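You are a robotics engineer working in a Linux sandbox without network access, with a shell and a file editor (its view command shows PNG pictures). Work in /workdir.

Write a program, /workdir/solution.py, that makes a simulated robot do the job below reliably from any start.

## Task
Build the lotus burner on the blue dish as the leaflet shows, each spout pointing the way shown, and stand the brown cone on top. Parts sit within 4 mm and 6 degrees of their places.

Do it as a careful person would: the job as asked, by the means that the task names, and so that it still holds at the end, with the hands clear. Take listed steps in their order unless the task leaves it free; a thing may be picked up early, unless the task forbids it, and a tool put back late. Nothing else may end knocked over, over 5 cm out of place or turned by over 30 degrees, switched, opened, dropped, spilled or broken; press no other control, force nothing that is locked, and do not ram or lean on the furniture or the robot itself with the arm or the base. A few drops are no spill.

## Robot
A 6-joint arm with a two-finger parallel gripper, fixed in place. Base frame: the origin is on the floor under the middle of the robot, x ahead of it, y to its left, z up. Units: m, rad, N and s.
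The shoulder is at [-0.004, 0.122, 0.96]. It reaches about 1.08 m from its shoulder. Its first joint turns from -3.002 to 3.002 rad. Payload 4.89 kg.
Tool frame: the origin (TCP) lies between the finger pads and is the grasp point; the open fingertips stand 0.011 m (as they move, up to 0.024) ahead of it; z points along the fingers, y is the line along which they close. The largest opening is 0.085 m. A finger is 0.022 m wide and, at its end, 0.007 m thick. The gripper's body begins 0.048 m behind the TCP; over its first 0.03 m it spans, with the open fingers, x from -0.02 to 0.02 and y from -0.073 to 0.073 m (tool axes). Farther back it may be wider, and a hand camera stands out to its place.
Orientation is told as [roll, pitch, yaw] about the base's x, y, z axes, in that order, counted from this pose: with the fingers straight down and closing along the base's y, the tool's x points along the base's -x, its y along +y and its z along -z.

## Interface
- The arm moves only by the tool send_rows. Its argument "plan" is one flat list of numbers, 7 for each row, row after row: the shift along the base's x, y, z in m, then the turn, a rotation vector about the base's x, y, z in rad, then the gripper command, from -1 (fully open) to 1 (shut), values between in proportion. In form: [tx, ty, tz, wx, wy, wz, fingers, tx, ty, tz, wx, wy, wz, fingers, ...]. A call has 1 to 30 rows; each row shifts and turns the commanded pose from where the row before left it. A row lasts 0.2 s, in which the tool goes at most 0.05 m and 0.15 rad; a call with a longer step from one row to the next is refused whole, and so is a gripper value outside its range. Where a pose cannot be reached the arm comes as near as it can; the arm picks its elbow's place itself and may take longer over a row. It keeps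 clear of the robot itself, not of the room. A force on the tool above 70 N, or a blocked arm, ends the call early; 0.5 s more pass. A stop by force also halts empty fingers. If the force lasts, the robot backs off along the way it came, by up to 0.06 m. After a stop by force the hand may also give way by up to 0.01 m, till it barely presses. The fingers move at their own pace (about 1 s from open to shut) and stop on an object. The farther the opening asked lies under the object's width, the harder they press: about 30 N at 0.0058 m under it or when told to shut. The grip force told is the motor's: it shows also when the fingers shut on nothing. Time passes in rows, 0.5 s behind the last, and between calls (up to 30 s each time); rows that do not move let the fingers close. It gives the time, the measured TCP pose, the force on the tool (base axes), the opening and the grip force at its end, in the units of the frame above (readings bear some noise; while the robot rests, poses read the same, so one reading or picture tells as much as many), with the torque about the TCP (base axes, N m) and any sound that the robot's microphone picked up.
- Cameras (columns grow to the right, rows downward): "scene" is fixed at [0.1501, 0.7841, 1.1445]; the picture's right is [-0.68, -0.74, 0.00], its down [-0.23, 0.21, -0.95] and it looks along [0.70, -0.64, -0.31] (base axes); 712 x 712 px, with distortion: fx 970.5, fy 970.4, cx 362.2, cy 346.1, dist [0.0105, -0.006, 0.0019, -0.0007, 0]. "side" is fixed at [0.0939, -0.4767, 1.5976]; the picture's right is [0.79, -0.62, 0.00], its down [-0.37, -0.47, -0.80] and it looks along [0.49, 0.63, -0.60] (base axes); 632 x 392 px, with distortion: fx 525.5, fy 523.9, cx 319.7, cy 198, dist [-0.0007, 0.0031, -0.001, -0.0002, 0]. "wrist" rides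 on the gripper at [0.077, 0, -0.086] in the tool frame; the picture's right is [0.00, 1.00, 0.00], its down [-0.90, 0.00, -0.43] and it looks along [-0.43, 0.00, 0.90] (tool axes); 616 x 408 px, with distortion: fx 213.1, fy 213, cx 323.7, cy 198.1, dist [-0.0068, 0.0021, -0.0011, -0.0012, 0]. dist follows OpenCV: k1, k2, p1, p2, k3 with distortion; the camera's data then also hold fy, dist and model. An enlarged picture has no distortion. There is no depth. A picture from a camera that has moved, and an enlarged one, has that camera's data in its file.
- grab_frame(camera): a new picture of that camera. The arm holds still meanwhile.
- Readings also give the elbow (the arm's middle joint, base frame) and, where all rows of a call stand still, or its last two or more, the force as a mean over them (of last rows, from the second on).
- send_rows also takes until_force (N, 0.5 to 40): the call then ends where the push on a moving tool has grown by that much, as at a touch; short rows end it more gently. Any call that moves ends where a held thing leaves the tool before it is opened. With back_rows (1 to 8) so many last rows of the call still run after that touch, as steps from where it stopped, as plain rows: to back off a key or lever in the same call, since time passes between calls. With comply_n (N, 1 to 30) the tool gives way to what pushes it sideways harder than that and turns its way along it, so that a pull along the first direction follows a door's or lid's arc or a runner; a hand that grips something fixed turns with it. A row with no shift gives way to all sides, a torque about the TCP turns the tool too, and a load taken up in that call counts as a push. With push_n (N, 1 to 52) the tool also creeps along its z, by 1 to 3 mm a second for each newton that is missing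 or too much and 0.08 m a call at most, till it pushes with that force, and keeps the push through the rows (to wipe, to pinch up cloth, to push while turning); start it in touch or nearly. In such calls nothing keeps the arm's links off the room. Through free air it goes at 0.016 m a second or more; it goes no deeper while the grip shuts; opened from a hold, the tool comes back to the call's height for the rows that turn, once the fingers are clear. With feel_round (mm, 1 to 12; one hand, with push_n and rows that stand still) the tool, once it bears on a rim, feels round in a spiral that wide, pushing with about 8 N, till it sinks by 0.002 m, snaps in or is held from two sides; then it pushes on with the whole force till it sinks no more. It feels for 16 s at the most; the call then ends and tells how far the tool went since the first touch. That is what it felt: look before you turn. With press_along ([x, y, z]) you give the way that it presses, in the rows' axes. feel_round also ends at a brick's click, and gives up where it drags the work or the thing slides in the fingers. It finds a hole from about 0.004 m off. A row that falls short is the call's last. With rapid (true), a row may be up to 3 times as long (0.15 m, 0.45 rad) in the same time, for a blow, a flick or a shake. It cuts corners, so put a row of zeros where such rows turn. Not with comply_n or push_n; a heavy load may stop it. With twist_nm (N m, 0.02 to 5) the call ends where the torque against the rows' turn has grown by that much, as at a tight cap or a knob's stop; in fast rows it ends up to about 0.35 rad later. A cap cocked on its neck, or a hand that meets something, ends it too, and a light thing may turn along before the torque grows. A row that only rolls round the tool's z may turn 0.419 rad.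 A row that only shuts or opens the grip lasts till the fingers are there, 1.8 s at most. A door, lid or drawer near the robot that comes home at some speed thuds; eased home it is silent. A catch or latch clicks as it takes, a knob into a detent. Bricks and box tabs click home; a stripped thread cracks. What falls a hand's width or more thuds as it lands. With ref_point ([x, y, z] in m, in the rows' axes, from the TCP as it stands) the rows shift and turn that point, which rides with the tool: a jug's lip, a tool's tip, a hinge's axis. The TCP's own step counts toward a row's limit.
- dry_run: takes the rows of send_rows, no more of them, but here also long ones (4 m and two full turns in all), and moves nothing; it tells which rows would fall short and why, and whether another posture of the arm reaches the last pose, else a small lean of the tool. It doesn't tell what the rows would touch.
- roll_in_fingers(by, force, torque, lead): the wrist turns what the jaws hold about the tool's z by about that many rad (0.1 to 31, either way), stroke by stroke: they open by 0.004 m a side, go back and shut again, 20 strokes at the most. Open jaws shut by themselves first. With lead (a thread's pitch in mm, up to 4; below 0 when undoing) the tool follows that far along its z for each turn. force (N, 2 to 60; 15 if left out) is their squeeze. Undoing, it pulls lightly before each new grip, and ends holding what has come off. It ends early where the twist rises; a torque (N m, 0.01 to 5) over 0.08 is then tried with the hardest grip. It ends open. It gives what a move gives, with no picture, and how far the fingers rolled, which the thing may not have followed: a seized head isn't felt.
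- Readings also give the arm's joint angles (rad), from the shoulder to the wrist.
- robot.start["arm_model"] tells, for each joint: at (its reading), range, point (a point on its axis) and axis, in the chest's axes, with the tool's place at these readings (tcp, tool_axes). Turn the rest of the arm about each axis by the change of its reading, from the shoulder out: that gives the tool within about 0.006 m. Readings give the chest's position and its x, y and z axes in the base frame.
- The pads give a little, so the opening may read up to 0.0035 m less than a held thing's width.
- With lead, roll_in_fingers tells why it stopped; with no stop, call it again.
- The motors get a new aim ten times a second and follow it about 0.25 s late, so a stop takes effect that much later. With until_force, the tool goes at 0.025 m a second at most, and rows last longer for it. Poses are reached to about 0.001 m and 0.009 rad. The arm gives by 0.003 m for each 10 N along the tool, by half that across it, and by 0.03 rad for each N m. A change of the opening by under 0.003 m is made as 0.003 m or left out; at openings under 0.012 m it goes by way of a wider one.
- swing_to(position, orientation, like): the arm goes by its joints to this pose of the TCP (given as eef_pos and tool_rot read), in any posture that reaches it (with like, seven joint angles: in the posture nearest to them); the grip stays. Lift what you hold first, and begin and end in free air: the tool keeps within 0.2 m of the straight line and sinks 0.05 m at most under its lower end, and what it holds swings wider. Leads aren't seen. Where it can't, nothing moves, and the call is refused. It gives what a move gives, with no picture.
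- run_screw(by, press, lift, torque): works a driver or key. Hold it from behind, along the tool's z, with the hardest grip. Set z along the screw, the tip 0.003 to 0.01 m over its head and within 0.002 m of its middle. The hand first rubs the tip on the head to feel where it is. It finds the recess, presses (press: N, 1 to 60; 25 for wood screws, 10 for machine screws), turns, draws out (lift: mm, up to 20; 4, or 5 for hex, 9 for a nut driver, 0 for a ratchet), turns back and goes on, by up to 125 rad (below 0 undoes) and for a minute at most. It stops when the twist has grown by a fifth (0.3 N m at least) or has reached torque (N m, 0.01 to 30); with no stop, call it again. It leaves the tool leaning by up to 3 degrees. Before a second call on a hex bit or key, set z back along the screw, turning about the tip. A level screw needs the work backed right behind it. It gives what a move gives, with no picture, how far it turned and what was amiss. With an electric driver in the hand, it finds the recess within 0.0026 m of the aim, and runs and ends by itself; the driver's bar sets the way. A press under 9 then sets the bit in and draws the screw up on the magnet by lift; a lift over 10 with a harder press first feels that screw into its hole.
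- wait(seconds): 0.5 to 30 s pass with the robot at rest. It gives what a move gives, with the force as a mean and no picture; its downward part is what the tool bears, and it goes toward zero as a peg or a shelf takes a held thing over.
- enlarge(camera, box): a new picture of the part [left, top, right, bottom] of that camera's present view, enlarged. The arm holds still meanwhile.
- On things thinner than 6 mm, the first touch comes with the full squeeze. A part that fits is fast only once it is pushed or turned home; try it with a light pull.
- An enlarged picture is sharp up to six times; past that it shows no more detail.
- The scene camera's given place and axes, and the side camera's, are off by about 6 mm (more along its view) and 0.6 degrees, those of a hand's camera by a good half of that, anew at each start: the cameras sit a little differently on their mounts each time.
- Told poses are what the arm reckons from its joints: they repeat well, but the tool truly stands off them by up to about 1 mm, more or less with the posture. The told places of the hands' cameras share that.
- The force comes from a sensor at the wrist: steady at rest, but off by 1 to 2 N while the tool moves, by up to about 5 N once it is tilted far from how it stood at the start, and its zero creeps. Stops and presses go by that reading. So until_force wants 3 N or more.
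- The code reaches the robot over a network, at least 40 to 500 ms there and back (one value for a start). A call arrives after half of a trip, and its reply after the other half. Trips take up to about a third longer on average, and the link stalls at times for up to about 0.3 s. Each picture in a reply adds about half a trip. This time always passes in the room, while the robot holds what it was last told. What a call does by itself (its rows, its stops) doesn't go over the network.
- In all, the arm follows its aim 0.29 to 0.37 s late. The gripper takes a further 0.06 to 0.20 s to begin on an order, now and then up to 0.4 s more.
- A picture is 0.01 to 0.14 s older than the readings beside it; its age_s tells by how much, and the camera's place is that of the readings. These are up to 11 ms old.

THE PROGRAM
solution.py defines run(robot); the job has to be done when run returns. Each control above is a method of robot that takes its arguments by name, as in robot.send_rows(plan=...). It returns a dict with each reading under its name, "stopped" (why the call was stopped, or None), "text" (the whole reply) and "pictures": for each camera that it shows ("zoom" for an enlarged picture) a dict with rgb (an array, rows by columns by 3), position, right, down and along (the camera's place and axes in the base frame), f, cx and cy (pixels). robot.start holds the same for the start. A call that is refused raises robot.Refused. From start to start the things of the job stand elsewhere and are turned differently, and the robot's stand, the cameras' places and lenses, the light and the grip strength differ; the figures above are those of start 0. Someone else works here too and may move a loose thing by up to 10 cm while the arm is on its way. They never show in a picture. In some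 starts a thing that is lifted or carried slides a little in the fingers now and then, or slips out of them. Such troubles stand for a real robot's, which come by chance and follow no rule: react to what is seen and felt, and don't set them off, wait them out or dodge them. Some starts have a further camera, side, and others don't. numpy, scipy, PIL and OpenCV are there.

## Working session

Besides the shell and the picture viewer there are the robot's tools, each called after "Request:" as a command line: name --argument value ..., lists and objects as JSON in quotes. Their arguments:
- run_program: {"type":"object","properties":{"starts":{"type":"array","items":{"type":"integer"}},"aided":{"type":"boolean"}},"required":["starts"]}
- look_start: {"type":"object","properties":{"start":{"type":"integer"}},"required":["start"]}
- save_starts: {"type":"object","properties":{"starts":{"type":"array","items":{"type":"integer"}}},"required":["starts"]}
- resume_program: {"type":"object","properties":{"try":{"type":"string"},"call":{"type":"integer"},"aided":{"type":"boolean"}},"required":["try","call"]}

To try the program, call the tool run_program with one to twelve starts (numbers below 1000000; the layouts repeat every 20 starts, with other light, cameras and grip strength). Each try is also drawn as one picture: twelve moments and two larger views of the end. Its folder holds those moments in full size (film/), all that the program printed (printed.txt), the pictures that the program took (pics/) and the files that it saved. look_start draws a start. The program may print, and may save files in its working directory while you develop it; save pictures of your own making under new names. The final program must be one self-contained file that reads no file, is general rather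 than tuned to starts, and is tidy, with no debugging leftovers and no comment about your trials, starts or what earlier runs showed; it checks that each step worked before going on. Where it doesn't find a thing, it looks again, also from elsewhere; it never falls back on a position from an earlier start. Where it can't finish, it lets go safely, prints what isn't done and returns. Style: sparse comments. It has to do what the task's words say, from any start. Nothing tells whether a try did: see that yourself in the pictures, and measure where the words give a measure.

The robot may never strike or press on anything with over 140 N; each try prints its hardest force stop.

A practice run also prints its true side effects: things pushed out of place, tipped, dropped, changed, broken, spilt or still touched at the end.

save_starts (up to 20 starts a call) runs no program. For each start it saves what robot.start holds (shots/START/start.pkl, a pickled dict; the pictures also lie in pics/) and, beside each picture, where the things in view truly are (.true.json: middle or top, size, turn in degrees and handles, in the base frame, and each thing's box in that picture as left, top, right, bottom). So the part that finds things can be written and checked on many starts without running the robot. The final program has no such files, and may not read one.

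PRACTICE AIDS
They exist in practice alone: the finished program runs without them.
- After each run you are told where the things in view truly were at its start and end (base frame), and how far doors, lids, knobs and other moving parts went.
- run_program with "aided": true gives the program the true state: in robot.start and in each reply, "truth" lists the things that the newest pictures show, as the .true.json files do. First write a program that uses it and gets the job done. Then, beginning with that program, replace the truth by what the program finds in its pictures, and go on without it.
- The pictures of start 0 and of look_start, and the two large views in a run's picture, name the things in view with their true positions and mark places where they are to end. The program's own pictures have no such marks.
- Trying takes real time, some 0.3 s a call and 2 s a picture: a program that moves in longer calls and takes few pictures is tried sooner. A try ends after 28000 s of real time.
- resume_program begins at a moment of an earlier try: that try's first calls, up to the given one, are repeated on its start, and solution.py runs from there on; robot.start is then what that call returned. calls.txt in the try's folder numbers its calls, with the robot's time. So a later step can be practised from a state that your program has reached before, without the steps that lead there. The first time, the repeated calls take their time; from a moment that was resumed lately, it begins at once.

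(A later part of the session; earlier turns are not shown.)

View /workdir/runs/002_start0/film.png

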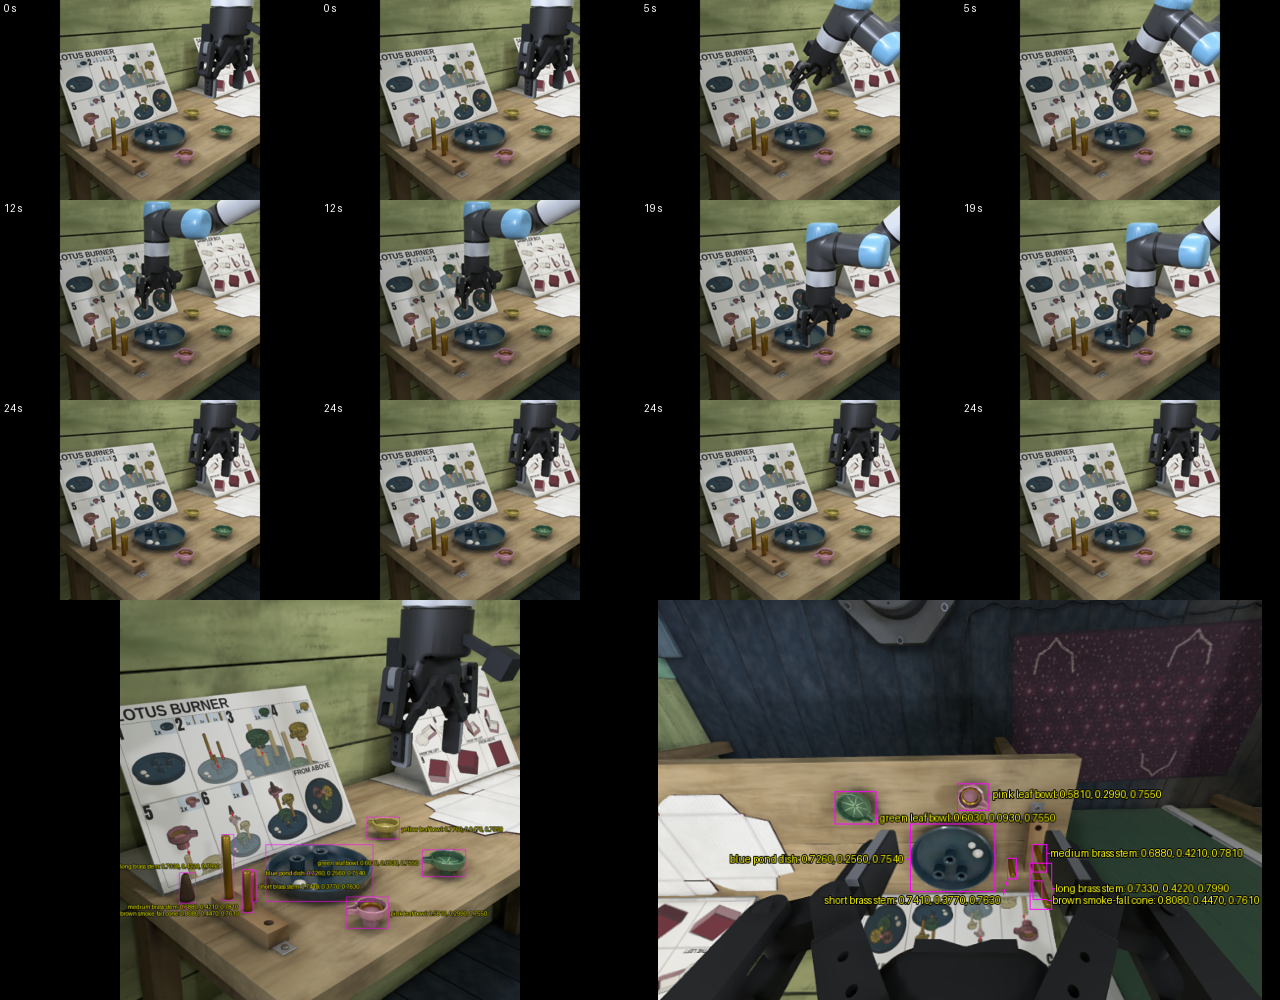

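```bash
cd /workdir/runs/002_start0; python3 -c "
import cv2,numpy as np
def g(names,cols,out):
    ims=[cv2.imread(n+'.png') for n in names]
    h=max(i.shape[0] for i in ims); w=max(i.shape[1] for i in ims)
    ims=[cv2.copyMakeBorder(i,0,h-i.shape[0],0,w-i.shape[1],0) for i in ims]
    while len(ims)%cols: ims.append(ims[0]*0)
    cv2.imwrite(out,np.vstack([np.hstack(ims[i:i+cols]) for i in range(0,len(ims),cols)]))
g(['w0','w1','w1a','w1b','w2','w2a'],2,'/workdir/tmp/a.png')
g(['w3','w3a','w4','w4a','w5','w5a'],2,'/workdir/tmp/b.png')
g(['s0','s1','s2','s3'],2,'/workdir/tmp/c.png')
g(['s4','s5'],2,'/workdir/tmp/d.png')
"
```

```text
(no output)
```

View /workdir/tmp/a.png

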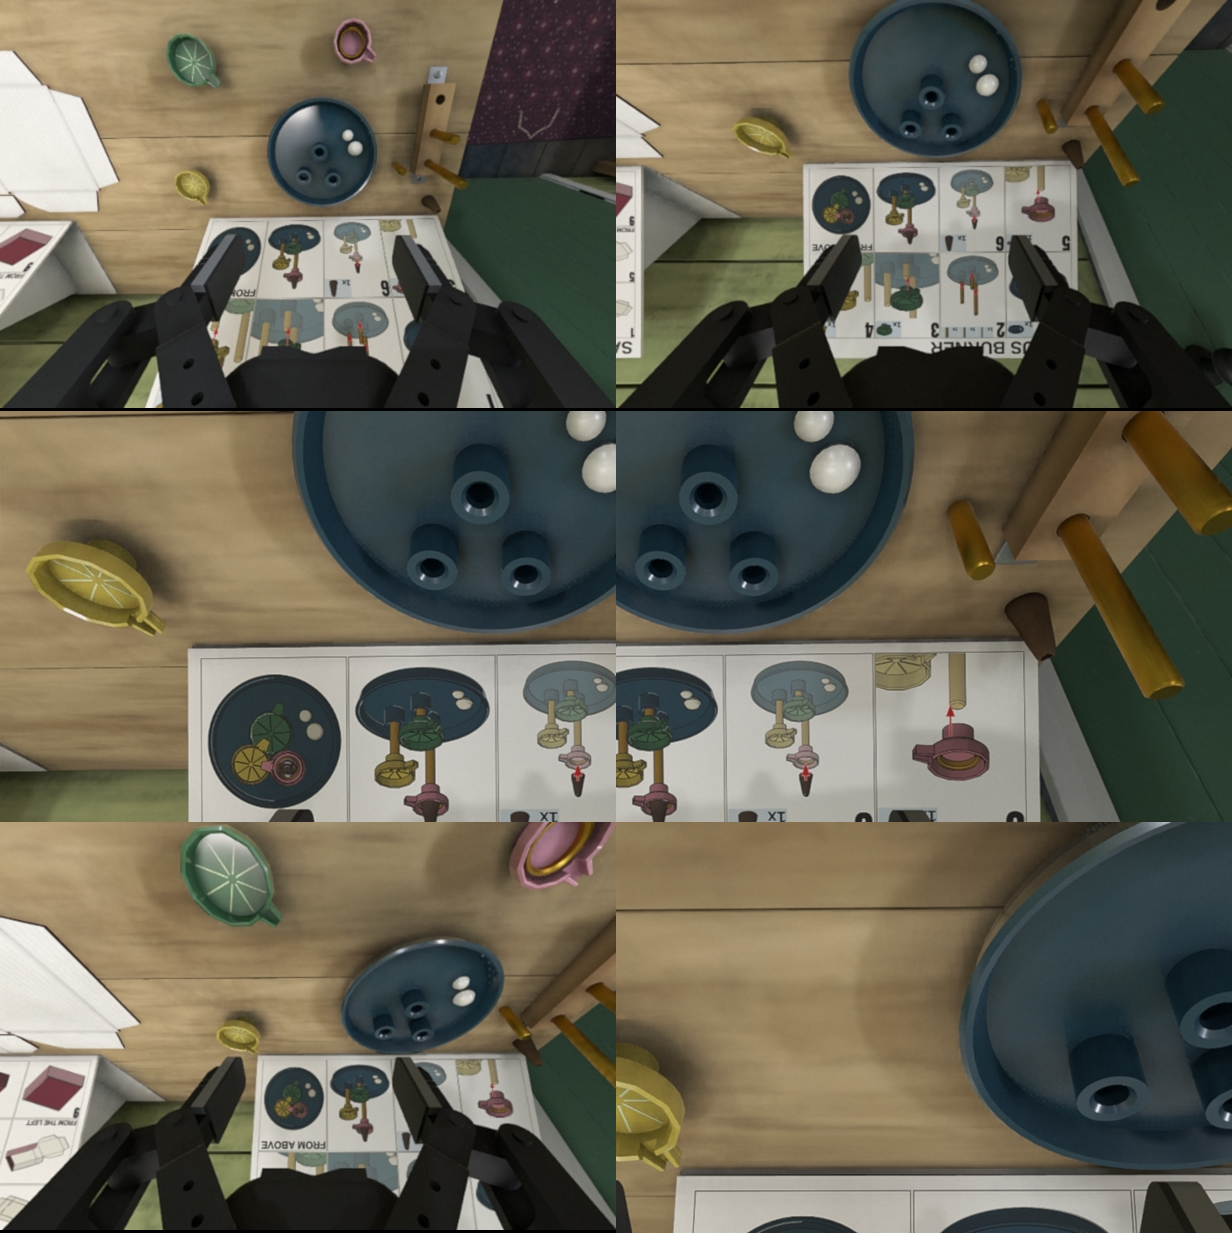

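View /workdir/tmp/b.png

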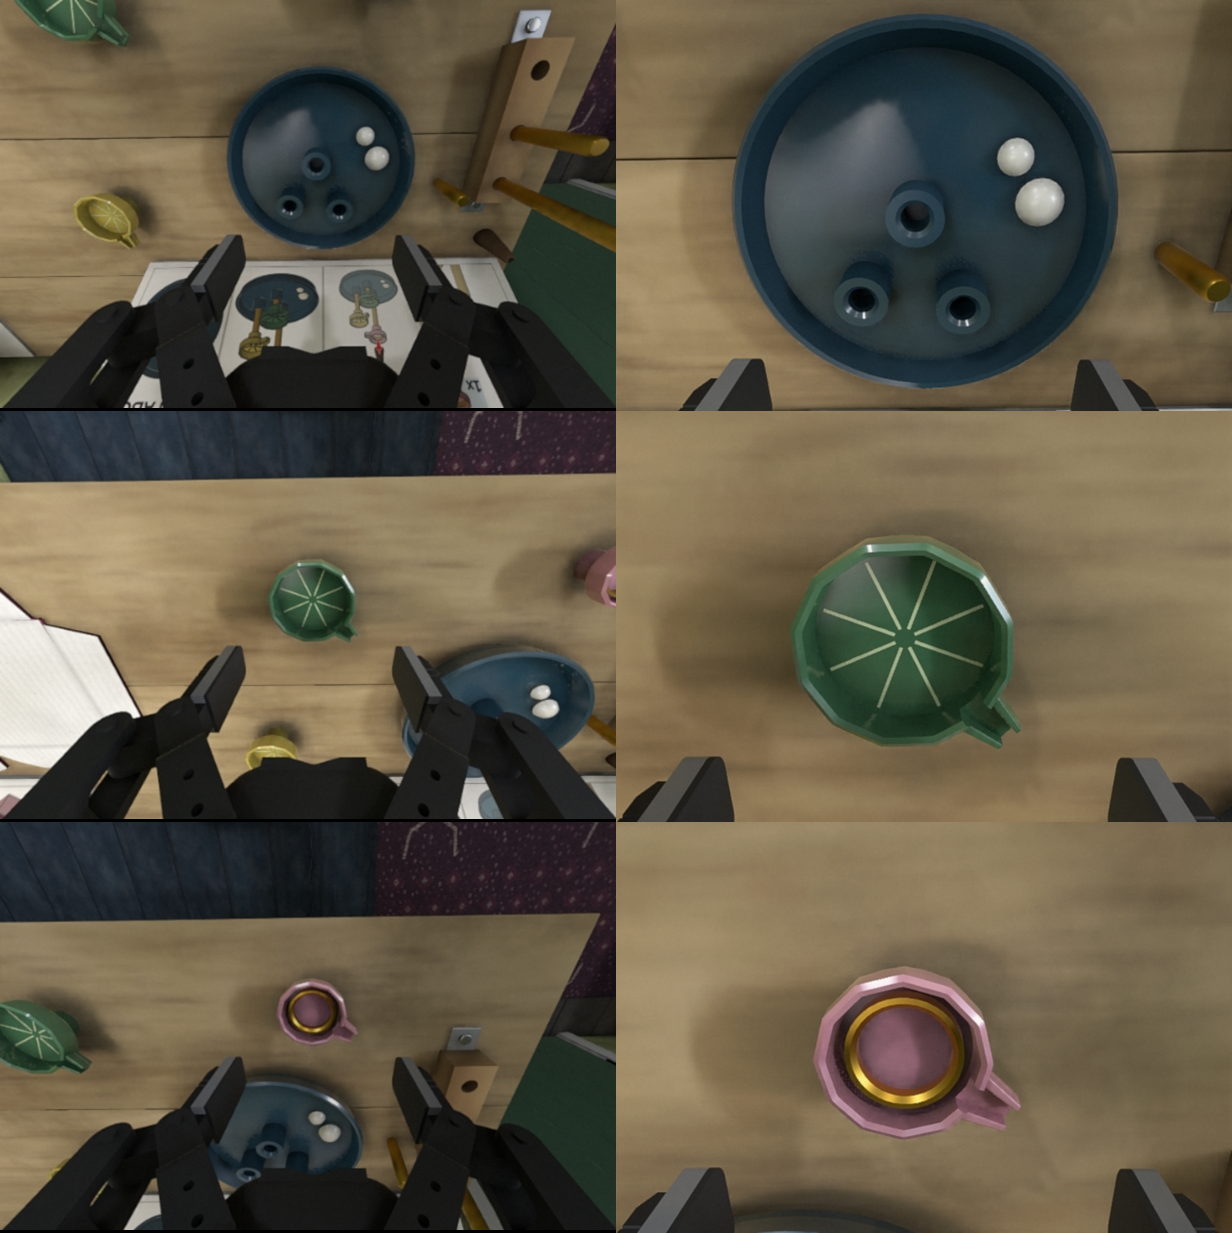

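View /workdir/tmp/c.png

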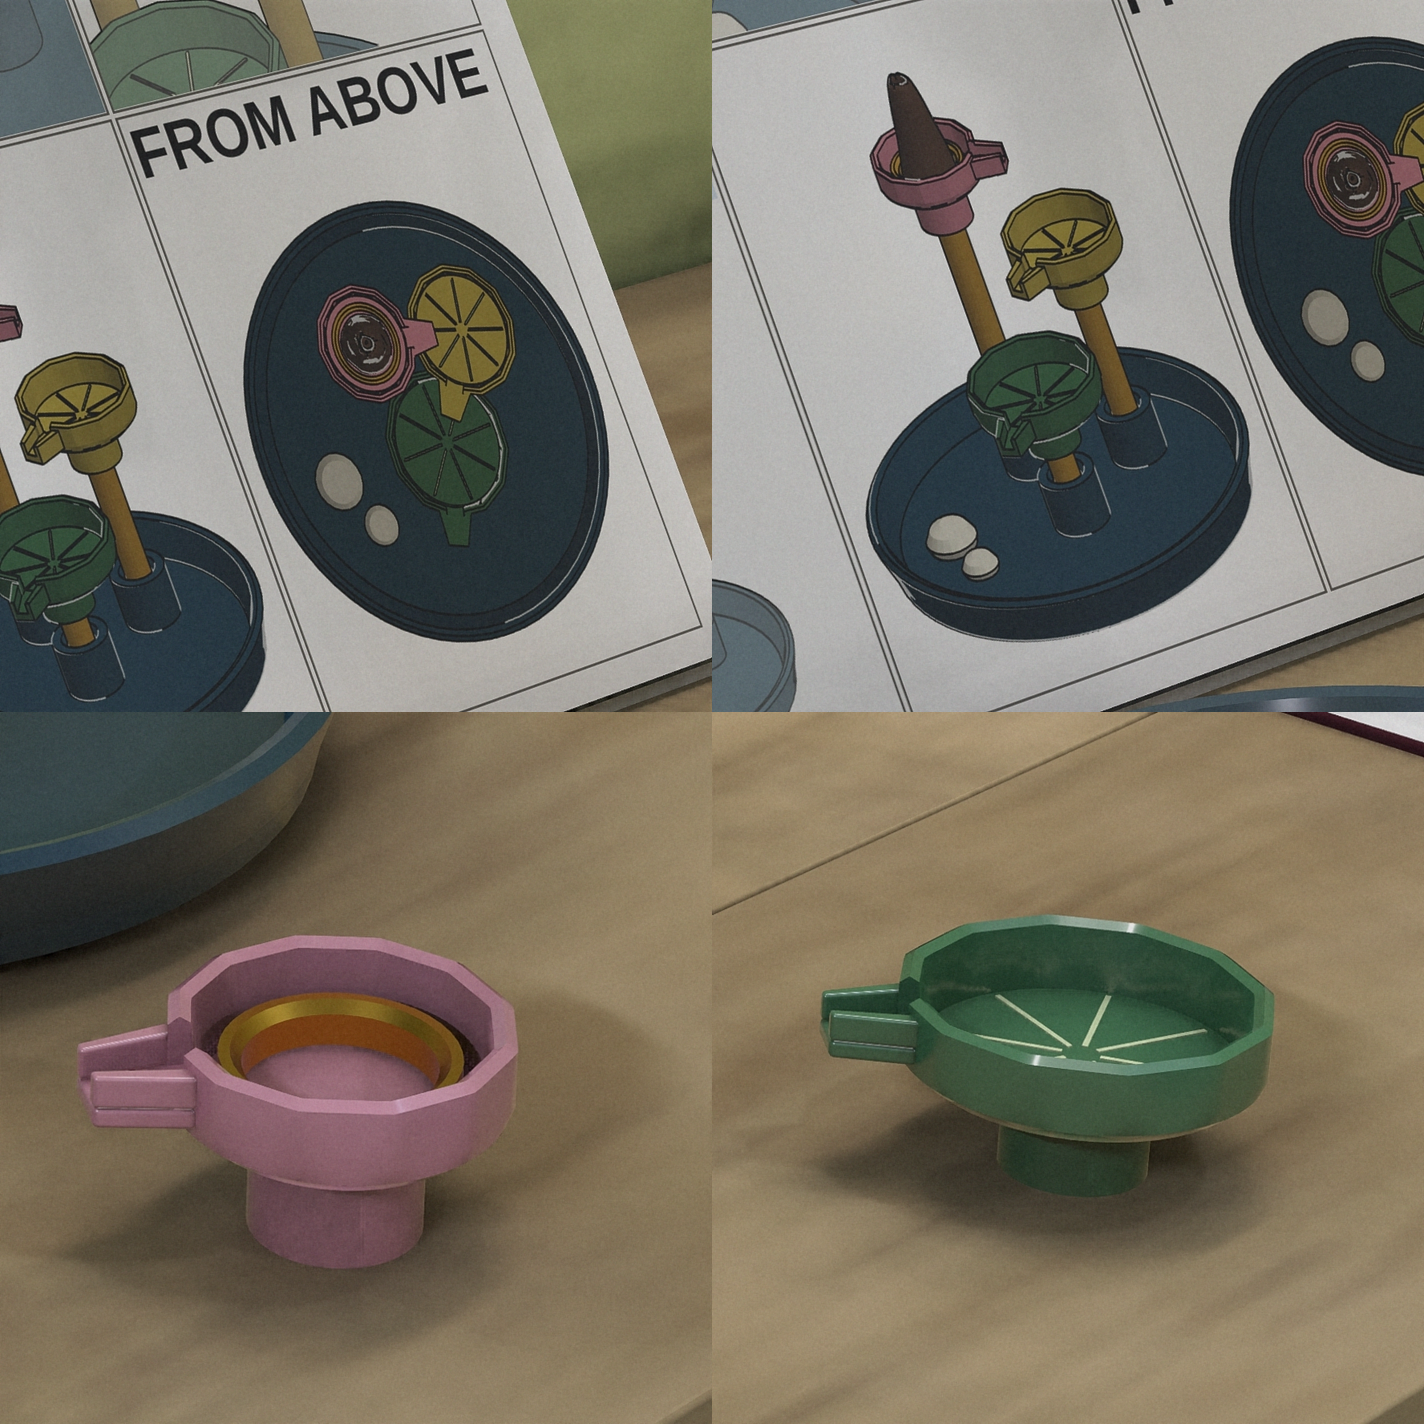

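View /workdir/tmp/d.png

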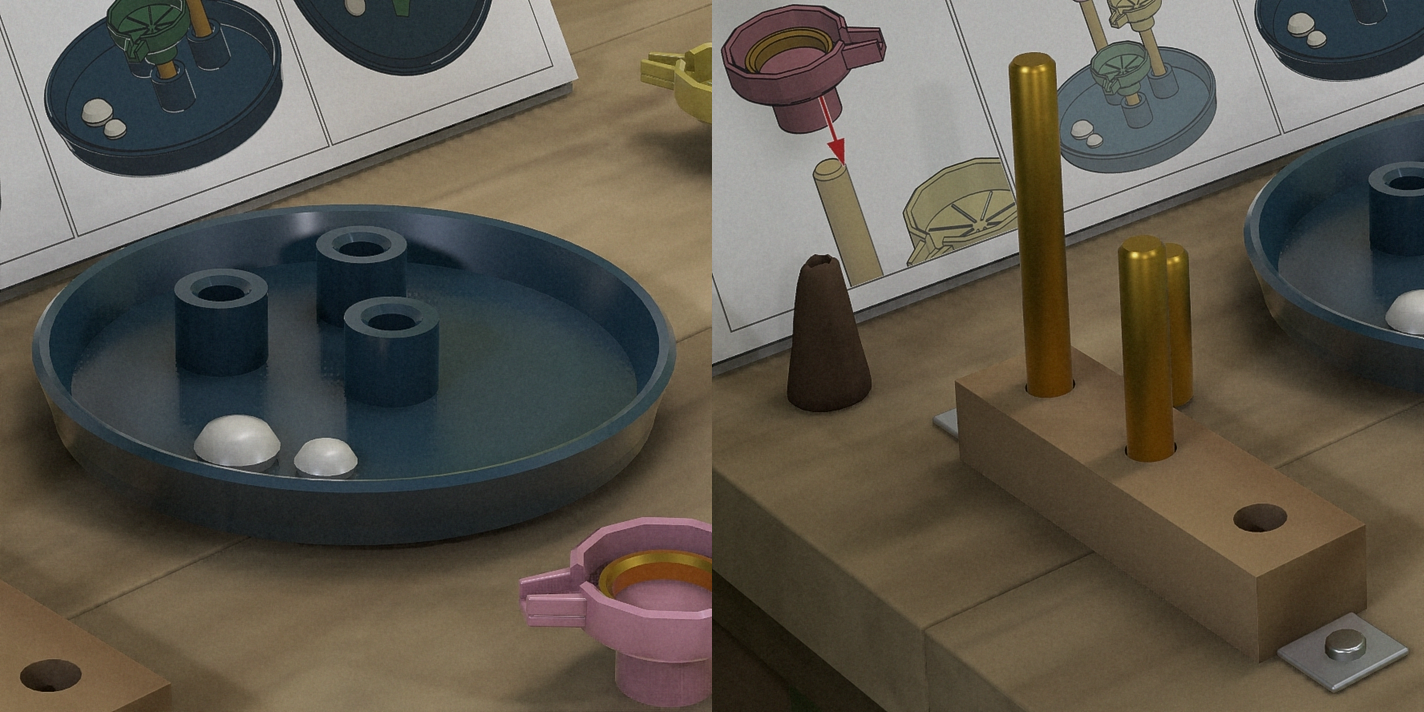

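```bash
cd /workdir; cat > explore_lib.py <<'EOF'
import numpy as np, cv2, pickle
from scipy.spatial.transform import Rotation as Rot
R0=np.diag([-1.,1,-1])
def toolR(r): return Rot.from_euler('xyz',r).as_matrix()@R0
class A:
    def __init__(s,robot): s.r=robot; s.last=robot.start; s.g=-1; s.n=0; s.log=[]
    def show(s,tag):
        l=s.last
        print(tag,'t',l['time_s'],l['eef_pos'],l['tool_rot'],'F',l['contact_force'],'T',l['torque'],'w',l['width'],l['gripper_force'],l['stopped'])
    def rows(s,rows,**k):
        while rows:
            s.last=s.r.send_rows(plan=[float(x) for r in rows[:30] for x in r],**k); rows=rows[30:]
    def move(s,p,rpy,g=None,step=0.04,**k):
        if g is not None: s.g=g
        p0=np.array(s.last['eef_pos']); 
        w=(Rot.from_euler('xyz',rpy)*Rot.from_euler('xyz',s.last['tool_rot']).inv()).as_rotvec()
        d=np.array(p)-p0
        n=int(max(np.ceil(np.linalg.norm(d)/step),np.ceil(np.linalg.norm(w)/0.14),1))
        s.rows([[*(d/n),*(w/n),s.g]]*n,**k)
        s.show(f'move {np.round(p,4)} {np.round(rpy,3)}')
    def grip(s,g,n=3):
        s.g=g; s.rows([[0]*6+[g]]*n); s.show(f'grip {g}')
    def pic(s,name,cam,box=None):
        o=s.r.grab_frame(camera=cam) if box is None else s.r.enlarge(camera=cam,box=[int(b) for b in box])
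        k=list(o['pictures'])
        p=o['pictures'][k[0]]
        if not s.log: print(list(o))
        cv2.imwrite(name+'.png',p['rgb'][:,:,::-1])
        s.log.append((name,p,{k:v for k,v in s.last.items() if k!='pictures'}))
    def cam(s,cam):
        if cam!='wrist':
            p=s.r.start['pictures'][cam]; return p['position'],np.array([p['right'],p['down'],p['along']]),p
        R=toolR(s.last['tool_rot']); a=np.arctan2(0.43,0.903)
        Rc=np.array([[0,1,0],[-np.cos(a),0,-np.sin(a)],[-np.sin(a),0,np.cos(a)]])
        return np.array(s.last['eef_pos'])+R@[0.0775,0,-0.087],Rc@R.T,s.r.start['pictures']['wrist']
    def zoom(s,name,cam,X,rad):
        c,R,p=s.cam(cam); q=R@(np.array(X)-c); u=p['f']*q[0]/q[2]+p['cx']; v=p['f']*q[1]/q[2]+p['cy']; r=p['f']*rad/q[2]
        h,w=p['rgb'].shape[:2]; ru=r*w/h
        s.pic(name,cam,[max(0,u-ru),max(0,v-r),min(w,u+ru),min(h,v+r)])
    def look(s,X,dist,rpy,off=0.0):
        R=toolR(rpy); a=np.arctan2(0.43,0.903)-off
        s.move(np.array(X)-R@(np.array([0.0775,0,-0.087])+dist*np.array([-np.sin(a),0,np.cos(a)])),rpy)
    def save(s): pickle.dump(s.log,open('log.pkl','wb'))
EOF
cat explore_lib.py > solution.py; cat >> solution.py <<'EOF'
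def run(robot):
    a=A(robot)
    a.move([0.60,0.2,0.95],[0,0,0])
    for i in range(3): a.rows([[0]*6+[-1]]); a.show('zero')
    for i in range(8): a.rows([[0.0003,0,0,0,0,0,-1]]); a.show('x+.3')
    for i in range(8): a.rows([[-0.0003,0,0,0,0,0,-1]]); a.show('x-.3')
    for i in range(4): a.rows([[0.0,0,0,0.002,0,0,-1]]); a.show('r+.002')
    P=[0.868,0.105,0.800]
    a.look(P,0.2,[0,-0.65,0],0.1)
    a.zoom('leaf','wrist',P,0.06)
    a.zoom('leaf2','wrist',P,0.04)
    a.pic('leafw','wrist')
    a.move([0.66,0.256,0.95],[0,0,0])
    D=[0.745,0.256,0.765]
    for i,(rpy,d) in enumerate([([0,0,0],0.2),([0,0,1.2],0.2),([0,0,2.4],0.2),([0,0,1.2],0.3),([0,0,0],0.3),([0,0,-1.2],0.2),([0,0,-2.4],0.2),([0,0,-1.2],0.25),([0,-0.5,0],0.2),([0.4,0,0],0.2),([-0.4,0,0],0.22),([0,0.3,0],0.2),([0,0,0],0.16)]):
        a.look(D,d,rpy,0.2)
        a.zoom(f'd{i}','wrist',D,0.045)
        a.zoom(f'D{i}','wrist',[0.726,0.256,0.76],0.095)
    a.move([0.62,0.093,0.90],[0,0,0])
    for n,X in (('g',[0.599,0.089,0.76]),('y',[0.771,0.045,0.76]),('p',[0.578,0.294,0.76])):
        for i,(rpy,d) in enumerate([([0,0,0],0.17),([0,-0.6,0],0.2),([0,0,-1.2],0.17)]):
            a.look(X,d,rpy,0.25)
            a.zoom(f'{n}{i}','wrist',X,0.042)
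    a.move([0.56,0.30,0.92],[0,0,0.8])
    for i,g in enumerate([-1,-0.35,0,0.4,0.7,1]):
        a.grip(g)
        a.zoom(f'G{i}','scene',[0.56,0.3,0.97],0.085)
        a.pic(f'H{i}','wrist',[170,140,470,340])
    a.move([0.56,0.30,0.92],[0,0,-0.85])
    a.zoom(f'G6','scene',[0.56,0.3,1.0],0.12)
    a.grip(-1)
    a.zoom(f'G7','scene',[0.56,0.3,1.0],0.12)
    a.save()
EOF
```

```text
(no output)
```

Request:
run_program --starts '[0]' --aided true

```text
start 0: the program ran to its end; ended at 132 s after 110 calls; force stops 0; side effects: none; picture: runs/003_start0/film.png
truly, at the start (base frame, m): short brass stem middle [0.741, 0.377, 0.763], turned -13.0 degrees; green leaf bowl middle [0.603, 0.093, 0.755], turned 48.0 degrees; medium brass stem middle [0.688, 0.421, 0.781], turned 91.0 degrees; yellow leaf bowl middle [0.776, 0.047, 0.755], turned 23.0 degrees; long brass stem middle [0.733, 0.422, 0.799], turned 91.0 degrees; pink leaf bowl middle [0.581, 0.299, 0.755], turned 59.0 degrees; brown smoke-fall cone middle [0.808, 0.447, 0.761], turned 93.0 degrees; blue pond dish middle [0.726, 0.256, 0.754], turned -89.0 degrees
truly, at the end (base frame, m): short brass stem middle [0.741, 0.377, 0.763], turned -13.0 degrees; green leaf bowl middle [0.603, 0.093, 0.755], turned 48.0 degrees; medium brass stem middle [0.688, 0.421, 0.781], turned 91.0 degrees; yellow leaf bowl middle [0.776, 0.047, 0.755], turned 23.0 degrees; long brass stem middle [0.733, 0.422, 0.799], turned 91.0 degrees; pink leaf bowl middle [0.581, 0.299, 0.755], turned 59.0 degrees; brown smoke-fall cone middle [0.808, 0.447, 0.761], turned 93.0 degrees; blue pond dish middle [0.726, 0.256, 0.754], turned -89.0 degrees; burner leaflet middle [0.936, 0.26, 0.873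], turned -89.0 degrees
truly, parts that move: sampler box lid flap turns from 90 (shut) to 0 (open) degrees: 0 at the start, 0 to 0 on the way, 0 at the end; sampler box right lid wing turns from 90 (shut) to 0 (open) degrees: 0 at the start, 0 to 0 on the way, 0 at the end; sampler box lid turns from 90 (shut) to 0 (open) degrees: 0 at the start, 0 to 0 on the way, 0 at the end; sampler box left lid wing turns from 90 (shut) to 0 (open) degrees: 0 at the start, 0 to 0 on the way, 0 at the end; sampler box back wall turns from 90 (shut) to 0 (open) degrees: -0 at the start, -0 to -0 on the way, -0 at the end; sampler box right back ear turns from 90 (shut) to 0 (open) degrees: 0 at the start, 0 to 0 on the way, 0 at the end
 0.089, 0.8401] [0.0, 0.002, -0.003] F [0.2, -0.2, 0.6] T [0.03, 0.02, 0.02] w 0.0853 0.1 None
move [0.5694 0.089  0.8721] [ 0.  -0.6  0. ] t 84.5 [0.5684, 0.0896, 0.872] [-0.007, -0.606, 0.007] F [1.3, 0.7, 0.1] T [-0.09, 0.17, -0.04] w 0.0853 0.1 None
move [0.6152 0.0474 0.8398] [ 0.   0.  -1.2] t 87.8 [0.6157, 0.047, 0.8401] [0.0, 0.004, -1.206] F [0.0, -0.3, 0.3] T [0.03, 0.02, -0.02] w 0.0853 0.1 None
move [0.8157 0.045  0.8398] [0 0 0] t 91.1 [0.815, 0.0454, 0.8402] [-0.003, -0.004, 0.0] F [0.2, 0.4, 0.7] T [-0.07, 0.06, -0.01] w 0.0853 0.1 None
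move [0.7414 0.045  0.8721] [ 0.  -0.6  0. ] t 93.4 [0.7411, 0.045, 0.8719] [0.002, -0.599, 0.0] F [0.9, 0.7, -0.1] T [-0.11, 0.08, -0.04] w 0.0853 0.0 None
move [0.7872 0.0034 0.8398] [ 0.   0.  -1.2] t 96.7 [0.7876, 0.0035, 0.8396] [0.0, 0.0, -1.201] F [0.4, -0.3, 0.0] T [0.05, 0.05, -0.01] w 0.0853 0.0 None
move [0.6227 0.294  0.8398] [0 0 0] t 99.8 [0.6226, 0.2941, 0.8393] [-0.003, -0.002, 0.005] F [0.4, 0.2, 0.0] T [-0.01, 0.07, -0.02] w 0.0853 0.0 None
move [0.5484 0.294  0.8721] [ 0.  -0.6  0. ] t 102.1 [0.5493, 0.2931, 0.8726] [0.007, -0.598, -0.002] F [1.2, 1.1, -0.2] T [-0.15, 0.12, -0.09] w 0.0853 0.1 None
move [0.5942 0.2524 0.8398] [ 0.   0.  -1.2] t 105.4 [0.5942, 0.253, 0.8403] [-0.002, -0.003, -1.201] F [0.2, 0.5, 0.7] T [-0.08, 0.03, 0.0] w 0.0853 0.1 None
move [0.56 0.3  0.92] [0.  0.  0.8] t 109.7 [0.5596, 0.2994, 0.9193] [-0.005, 0.004, 0.798] F [0.1, -0.2, 0.1] T [0.01, 0.02, 0.01] w 0.0853 0.0 None
grip -1 t 111.1 [0.5596, 0.2993, 0.9191] [-0.004, 0.003, 0.794] F [-0.1, -0.2, 0.0] T [0.01, 0.0, 0.01] w 0.0853 0.0 None
grip -0.35 t 114.0 [0.5597, 0.2993, 0.9191] [-0.004, 0.003, 0.803] F [0.0, -0.2, 0.0] T [0.03, 0.0, 0.0] w 0.0572 0.1 None
grip 0 t 116.5 [0.5597, 0.2993, 0.9191] [-0.004, 0.003, 0.803] F [-0.2, -0.2, 0.1] T [0.02, -0.02, 0.0] w 0.0423 0.1 None
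grip 0.4 t 119.2 [0.5597, 0.2993, 0.9191] [-0.004, 0.003, 0.803] F [0.1, -0.2, 0.0] T [0.02, 0.01, 0.01] w 0.0252 0.0 None
grip 0.7 t 122.0 [0.5596, 0.2993, 0.9191] [-0.004, 0.003, 0.803] F [-0.1, -0.3, 0.1] T [0.04, -0.02, 0.0] w 0.0124 0.0 None
grip 1 t 124.6 [0.5597, 0.2993, 0.9191] [-0.004, 0.003, 0.803] F [-0.1, -0.2, 0.1] T [0.03, 0.0, 0.01] w 0.0 21.8 None
move [0.56 0.3  0.92] [ 0.    0.   -0.85] t 128.8 [0.5596, 0.3, 0.9202] [0.0, -0.001, -0.855] F [0.4, -0.4, 0.4] T [0.06, 0.07, -0.01] w 0.0 22.4 None
grip -1 t 131.9 [0.5596, 0.3001, 0.9202] [0.002, -0.002, -0.852] F [0.3, -0.3, 0.4] T [0.04, 0.06, -0.02] w 0.0853 0.0 None
```

```bash
cd /workdir; head -28 runs/003_start0/printed.txt | cut -c1-260; cat > grid.py <<'EOF'
import cv2,numpy as np,sys
def grid(files,cols,out,scale=1.0,label=True):
    ims=[cv2.imread(f) if isinstance(f,str) else f for f in files]
    if label:
        for f,i in zip(files,ims):
            if isinstance(f,str): cv2.putText(i,f.split('/')[-1][:-4],(4,18),0,0.6,(0,0,255),1)
    if scale!=1: ims=[cv2.resize(i,None,fx=scale,fy=scale,interpolation=cv2.INTER_AREA) for i in ims]
    h=max(i.shape[0] for i in ims); w=max(i.shape[1] for i in ims)
    ims=[cv2.copyMakeBorder(i,0,h-i.shape[0],0,w-i.shape[1],0) for i in ims]
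    while len(ims)%cols: ims.append(ims[0]*0)
    cv2.imwrite(out,np.vstack([np.hstack(ims[i:i+cols]) for i in range(0,len(ims),cols)]))
if __name__=='__main__':
    grid(sys.argv[4:],int(sys.argv[2]),sys.argv[1],float(sys.argv[3]))
EOF
cd runs/003_start0; python3 ../../grid.py /workdir/tmp/a.png 2 1 leaf.png leaf2.png; python3 ../../grid.py /workdir/tmp/b.png 4 0.55 G?.png;  python3 ../../grid.py /workdir/tmp/c.png 3 0.75 H?.png d0.png d1.png d8.png
```

```text
move [0.6  0.2  0.95] [0 0 0] t 2.2 [0.5996, 0.1997, 0.9497] [0.0, 0.0, -0.002] F [0.6, 0.5, 0.5] T [-0.06, 0.1, -0.01] w 0.0853 0.0 None
zero t 3.2 [0.5995, 0.1999, 0.9497] [0.0, 0.0, -0.002] F [0.5, 0.2, 0.3] T [-0.02, 0.08, -0.02] w 0.0853 0.2 None
zero t 4.3 [0.5995, 0.1999, 0.9497] [0.0, 0.0, -0.002] F [0.4, 0.1, 0.1] T [-0.01, 0.06, -0.01] w 0.0853 0.0 None
zero t 5.4 [0.5995, 0.1999, 0.9497] [0.0, 0.0, -0.002] F [0.6, 0.2, 0.6] T [-0.02, 0.09, -0.01] w 0.0853 0.1 None
x+.3 t 6.5 [0.5995, 0.1999, 0.9497] [0.0, 0.0, -0.002] F [0.5, 0.3, 0.4] T [-0.03, 0.09, -0.01] w 0.0853 0.0 None
x+.3 t 7.5 [0.6003, 0.2006, 0.9498] [0.0, 0.0, -0.002] F [0.0, -0.1, 0.3] T [0.03, 0.02, -0.02] w 0.0853 0.1 None
x+.3 t 8.6 [0.6012, 0.1997, 0.9498] [0.0, 0.0, -0.002] F [0.0, -0.2, 0.2] T [0.02, 0.01, -0.01] w 0.0853 0.0 None
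x+.3 t 9.7 [0.6012, 0.1998, 0.9498] [0.0, 0.0, -0.002] F [-0.1, 0.0, 0.3] T [0.0, 0.0, -0.01] w 0.0853 0.1 None
x+.3 t 10.8 [0.6011, 0.1998, 0.9498] [0.0, 0.0, -0.002] F [-0.1, 0.1, 0.0] T [-0.02, 0.0, -0.01] w 0.0853 0.1 None
x+.3 t 11.9 [0.6012, 0.1998, 0.9498] [0.0, 0.0, -0.002] F [0.0, -0.1, 0.2] T [0.02, 0.01, -0.01] w 0.0853 0.1 None
x+.3 t 13.0 [0.6017, 0.2007, 0.9497] [0.0, 0.0, -0.002] F [0.2, -0.1, 0.0] T [0.02, 0.03, -0.01] w 0.0853 0.1 None
x+.3 t 14.1 [0.6025, 0.2, 0.9496] [0.0, 0.0, -0.002] F [0.2, -0.4, 0.2] T [0.06, 0.03, -0.02] w 0.0853 0.0 None
x-.3 t 15.2 [0.6024, 0.2001, 0.9496] [0.0, 0.0, -0.002] F [0.2, -0.2, 0.3] T [0.03, 0.02, -0.02] w 0.0853 0.1 None
x-.3 t 16.2 [0.6017, 0.2008, 0.9499] [0.0, 0.0, -0.002] F [-0.2, -0.3, -0.1] T [0.03, -0.04, -0.02] w 0.0853 0.1 None
x-.3 t 17.3 [0.6018, 0.2007, 0.9498] [0.0, 0.0, -0.002] F [0.0, 0.0, -0.1] T [0.0, -0.01, -0.01] w 0.0853 0.0 None
x-.3 t 18.4 [0.6011, 0.1998, 0.9499] [0.0, 0.0, -0.002] F [0.1, -0.2, 0.1] T [0.02, 0.02, 0.0] w 0.0853 0.1 None
x-.3 t 19.5 [0.6011, 0.1998, 0.9498] [0.0, 0.0, -0.002] F [0.1, -0.4, -0.1] T [0.04, 0.03, 0.0] w 0.0853 0.0 None
x-.3 t 20.6 [0.6011, 0.1998, 0.9498] [0.0, 0.0, -0.002] F [0.2, -0.1, -0.1] T [0.0, 0.04, 0.0] w 0.0853 0.1 None
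x-.3 t 21.7 [0.6002, 0.2005, 0.9498] [0.0, 0.0, -0.002] F [-0.3, -0.1, 0.1] T [0.01, -0.02, -0.01] w 0.0853 0.1 None
x-.3 t 22.8 [0.6002, 0.2004, 0.9497] [0.0, 0.0, -0.002] F [-0.1, 0.1, 0.1] T [-0.03, 0.0, -0.01] w 0.0853 0.1 None
r+.002 t 23.9 [0.6002, 0.2004, 0.9497] [0.0, 0.0, -0.002] F [-0.1, -0.1, 0.2] T [0.02, -0.01, -0.01] w 0.0853 0.1 None
r+.002 t 24.9 [0.6002, 0.2004, 0.9497] [0.0, 0.0, -0.002] F [-0.2, 0.0, -0.1] T [0.01, -0.01, -0.01] w 0.0853 0.1 None
r+.002 t 26.1 [0.6003, 0.2004, 0.9497] [0.0, 0.0, -0.002] F [-0.2, 0.0, 0.1] T [0.0, -0.01, -0.01] w 0.0853 0.1 None
r+.002 t 27.1 [0.5997, 0.1995, 0.9498] [0.012, 0.0, -0.002] F [0.3, 0.0, 0.4] T [0.01, 0.08, -0.02] w 0.0853 0.0 None
move [0.8147 0.105  0.8866] [ 0.   -0.65  0.  ] t 29.4 [0.8145, 0.105, 0.887] [-0.005, -0.651, 0.005] F [0.3, 1.5, 0.0] T [-0.19, 0.03, -0.13] w 0.0853 0.2 None
['stopped', 'text', '3.18 times; it has an f, cx and cy of its own', 'truth', 'pictures']
move [0.66  0.256 0.95 ] [0 0 0] t 33.6 [0.6608, 0.2562, 0.9493] [-0.005, 0.0, -0.002] F [0.6, 0.0, -0.1] T [0.0, 0.08, 0.0] w 0.0853 0.0 None
move [0.7741 0.256  0.8721] [0 0 0] t 36.1 [0.773, 0.2569, 0.8729] [0.0, -0.002, -0.002] F [0.3, 0.2, -0.1] T [-0.01, 0.05, -0.02] w 0.0853 0.1 None
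```

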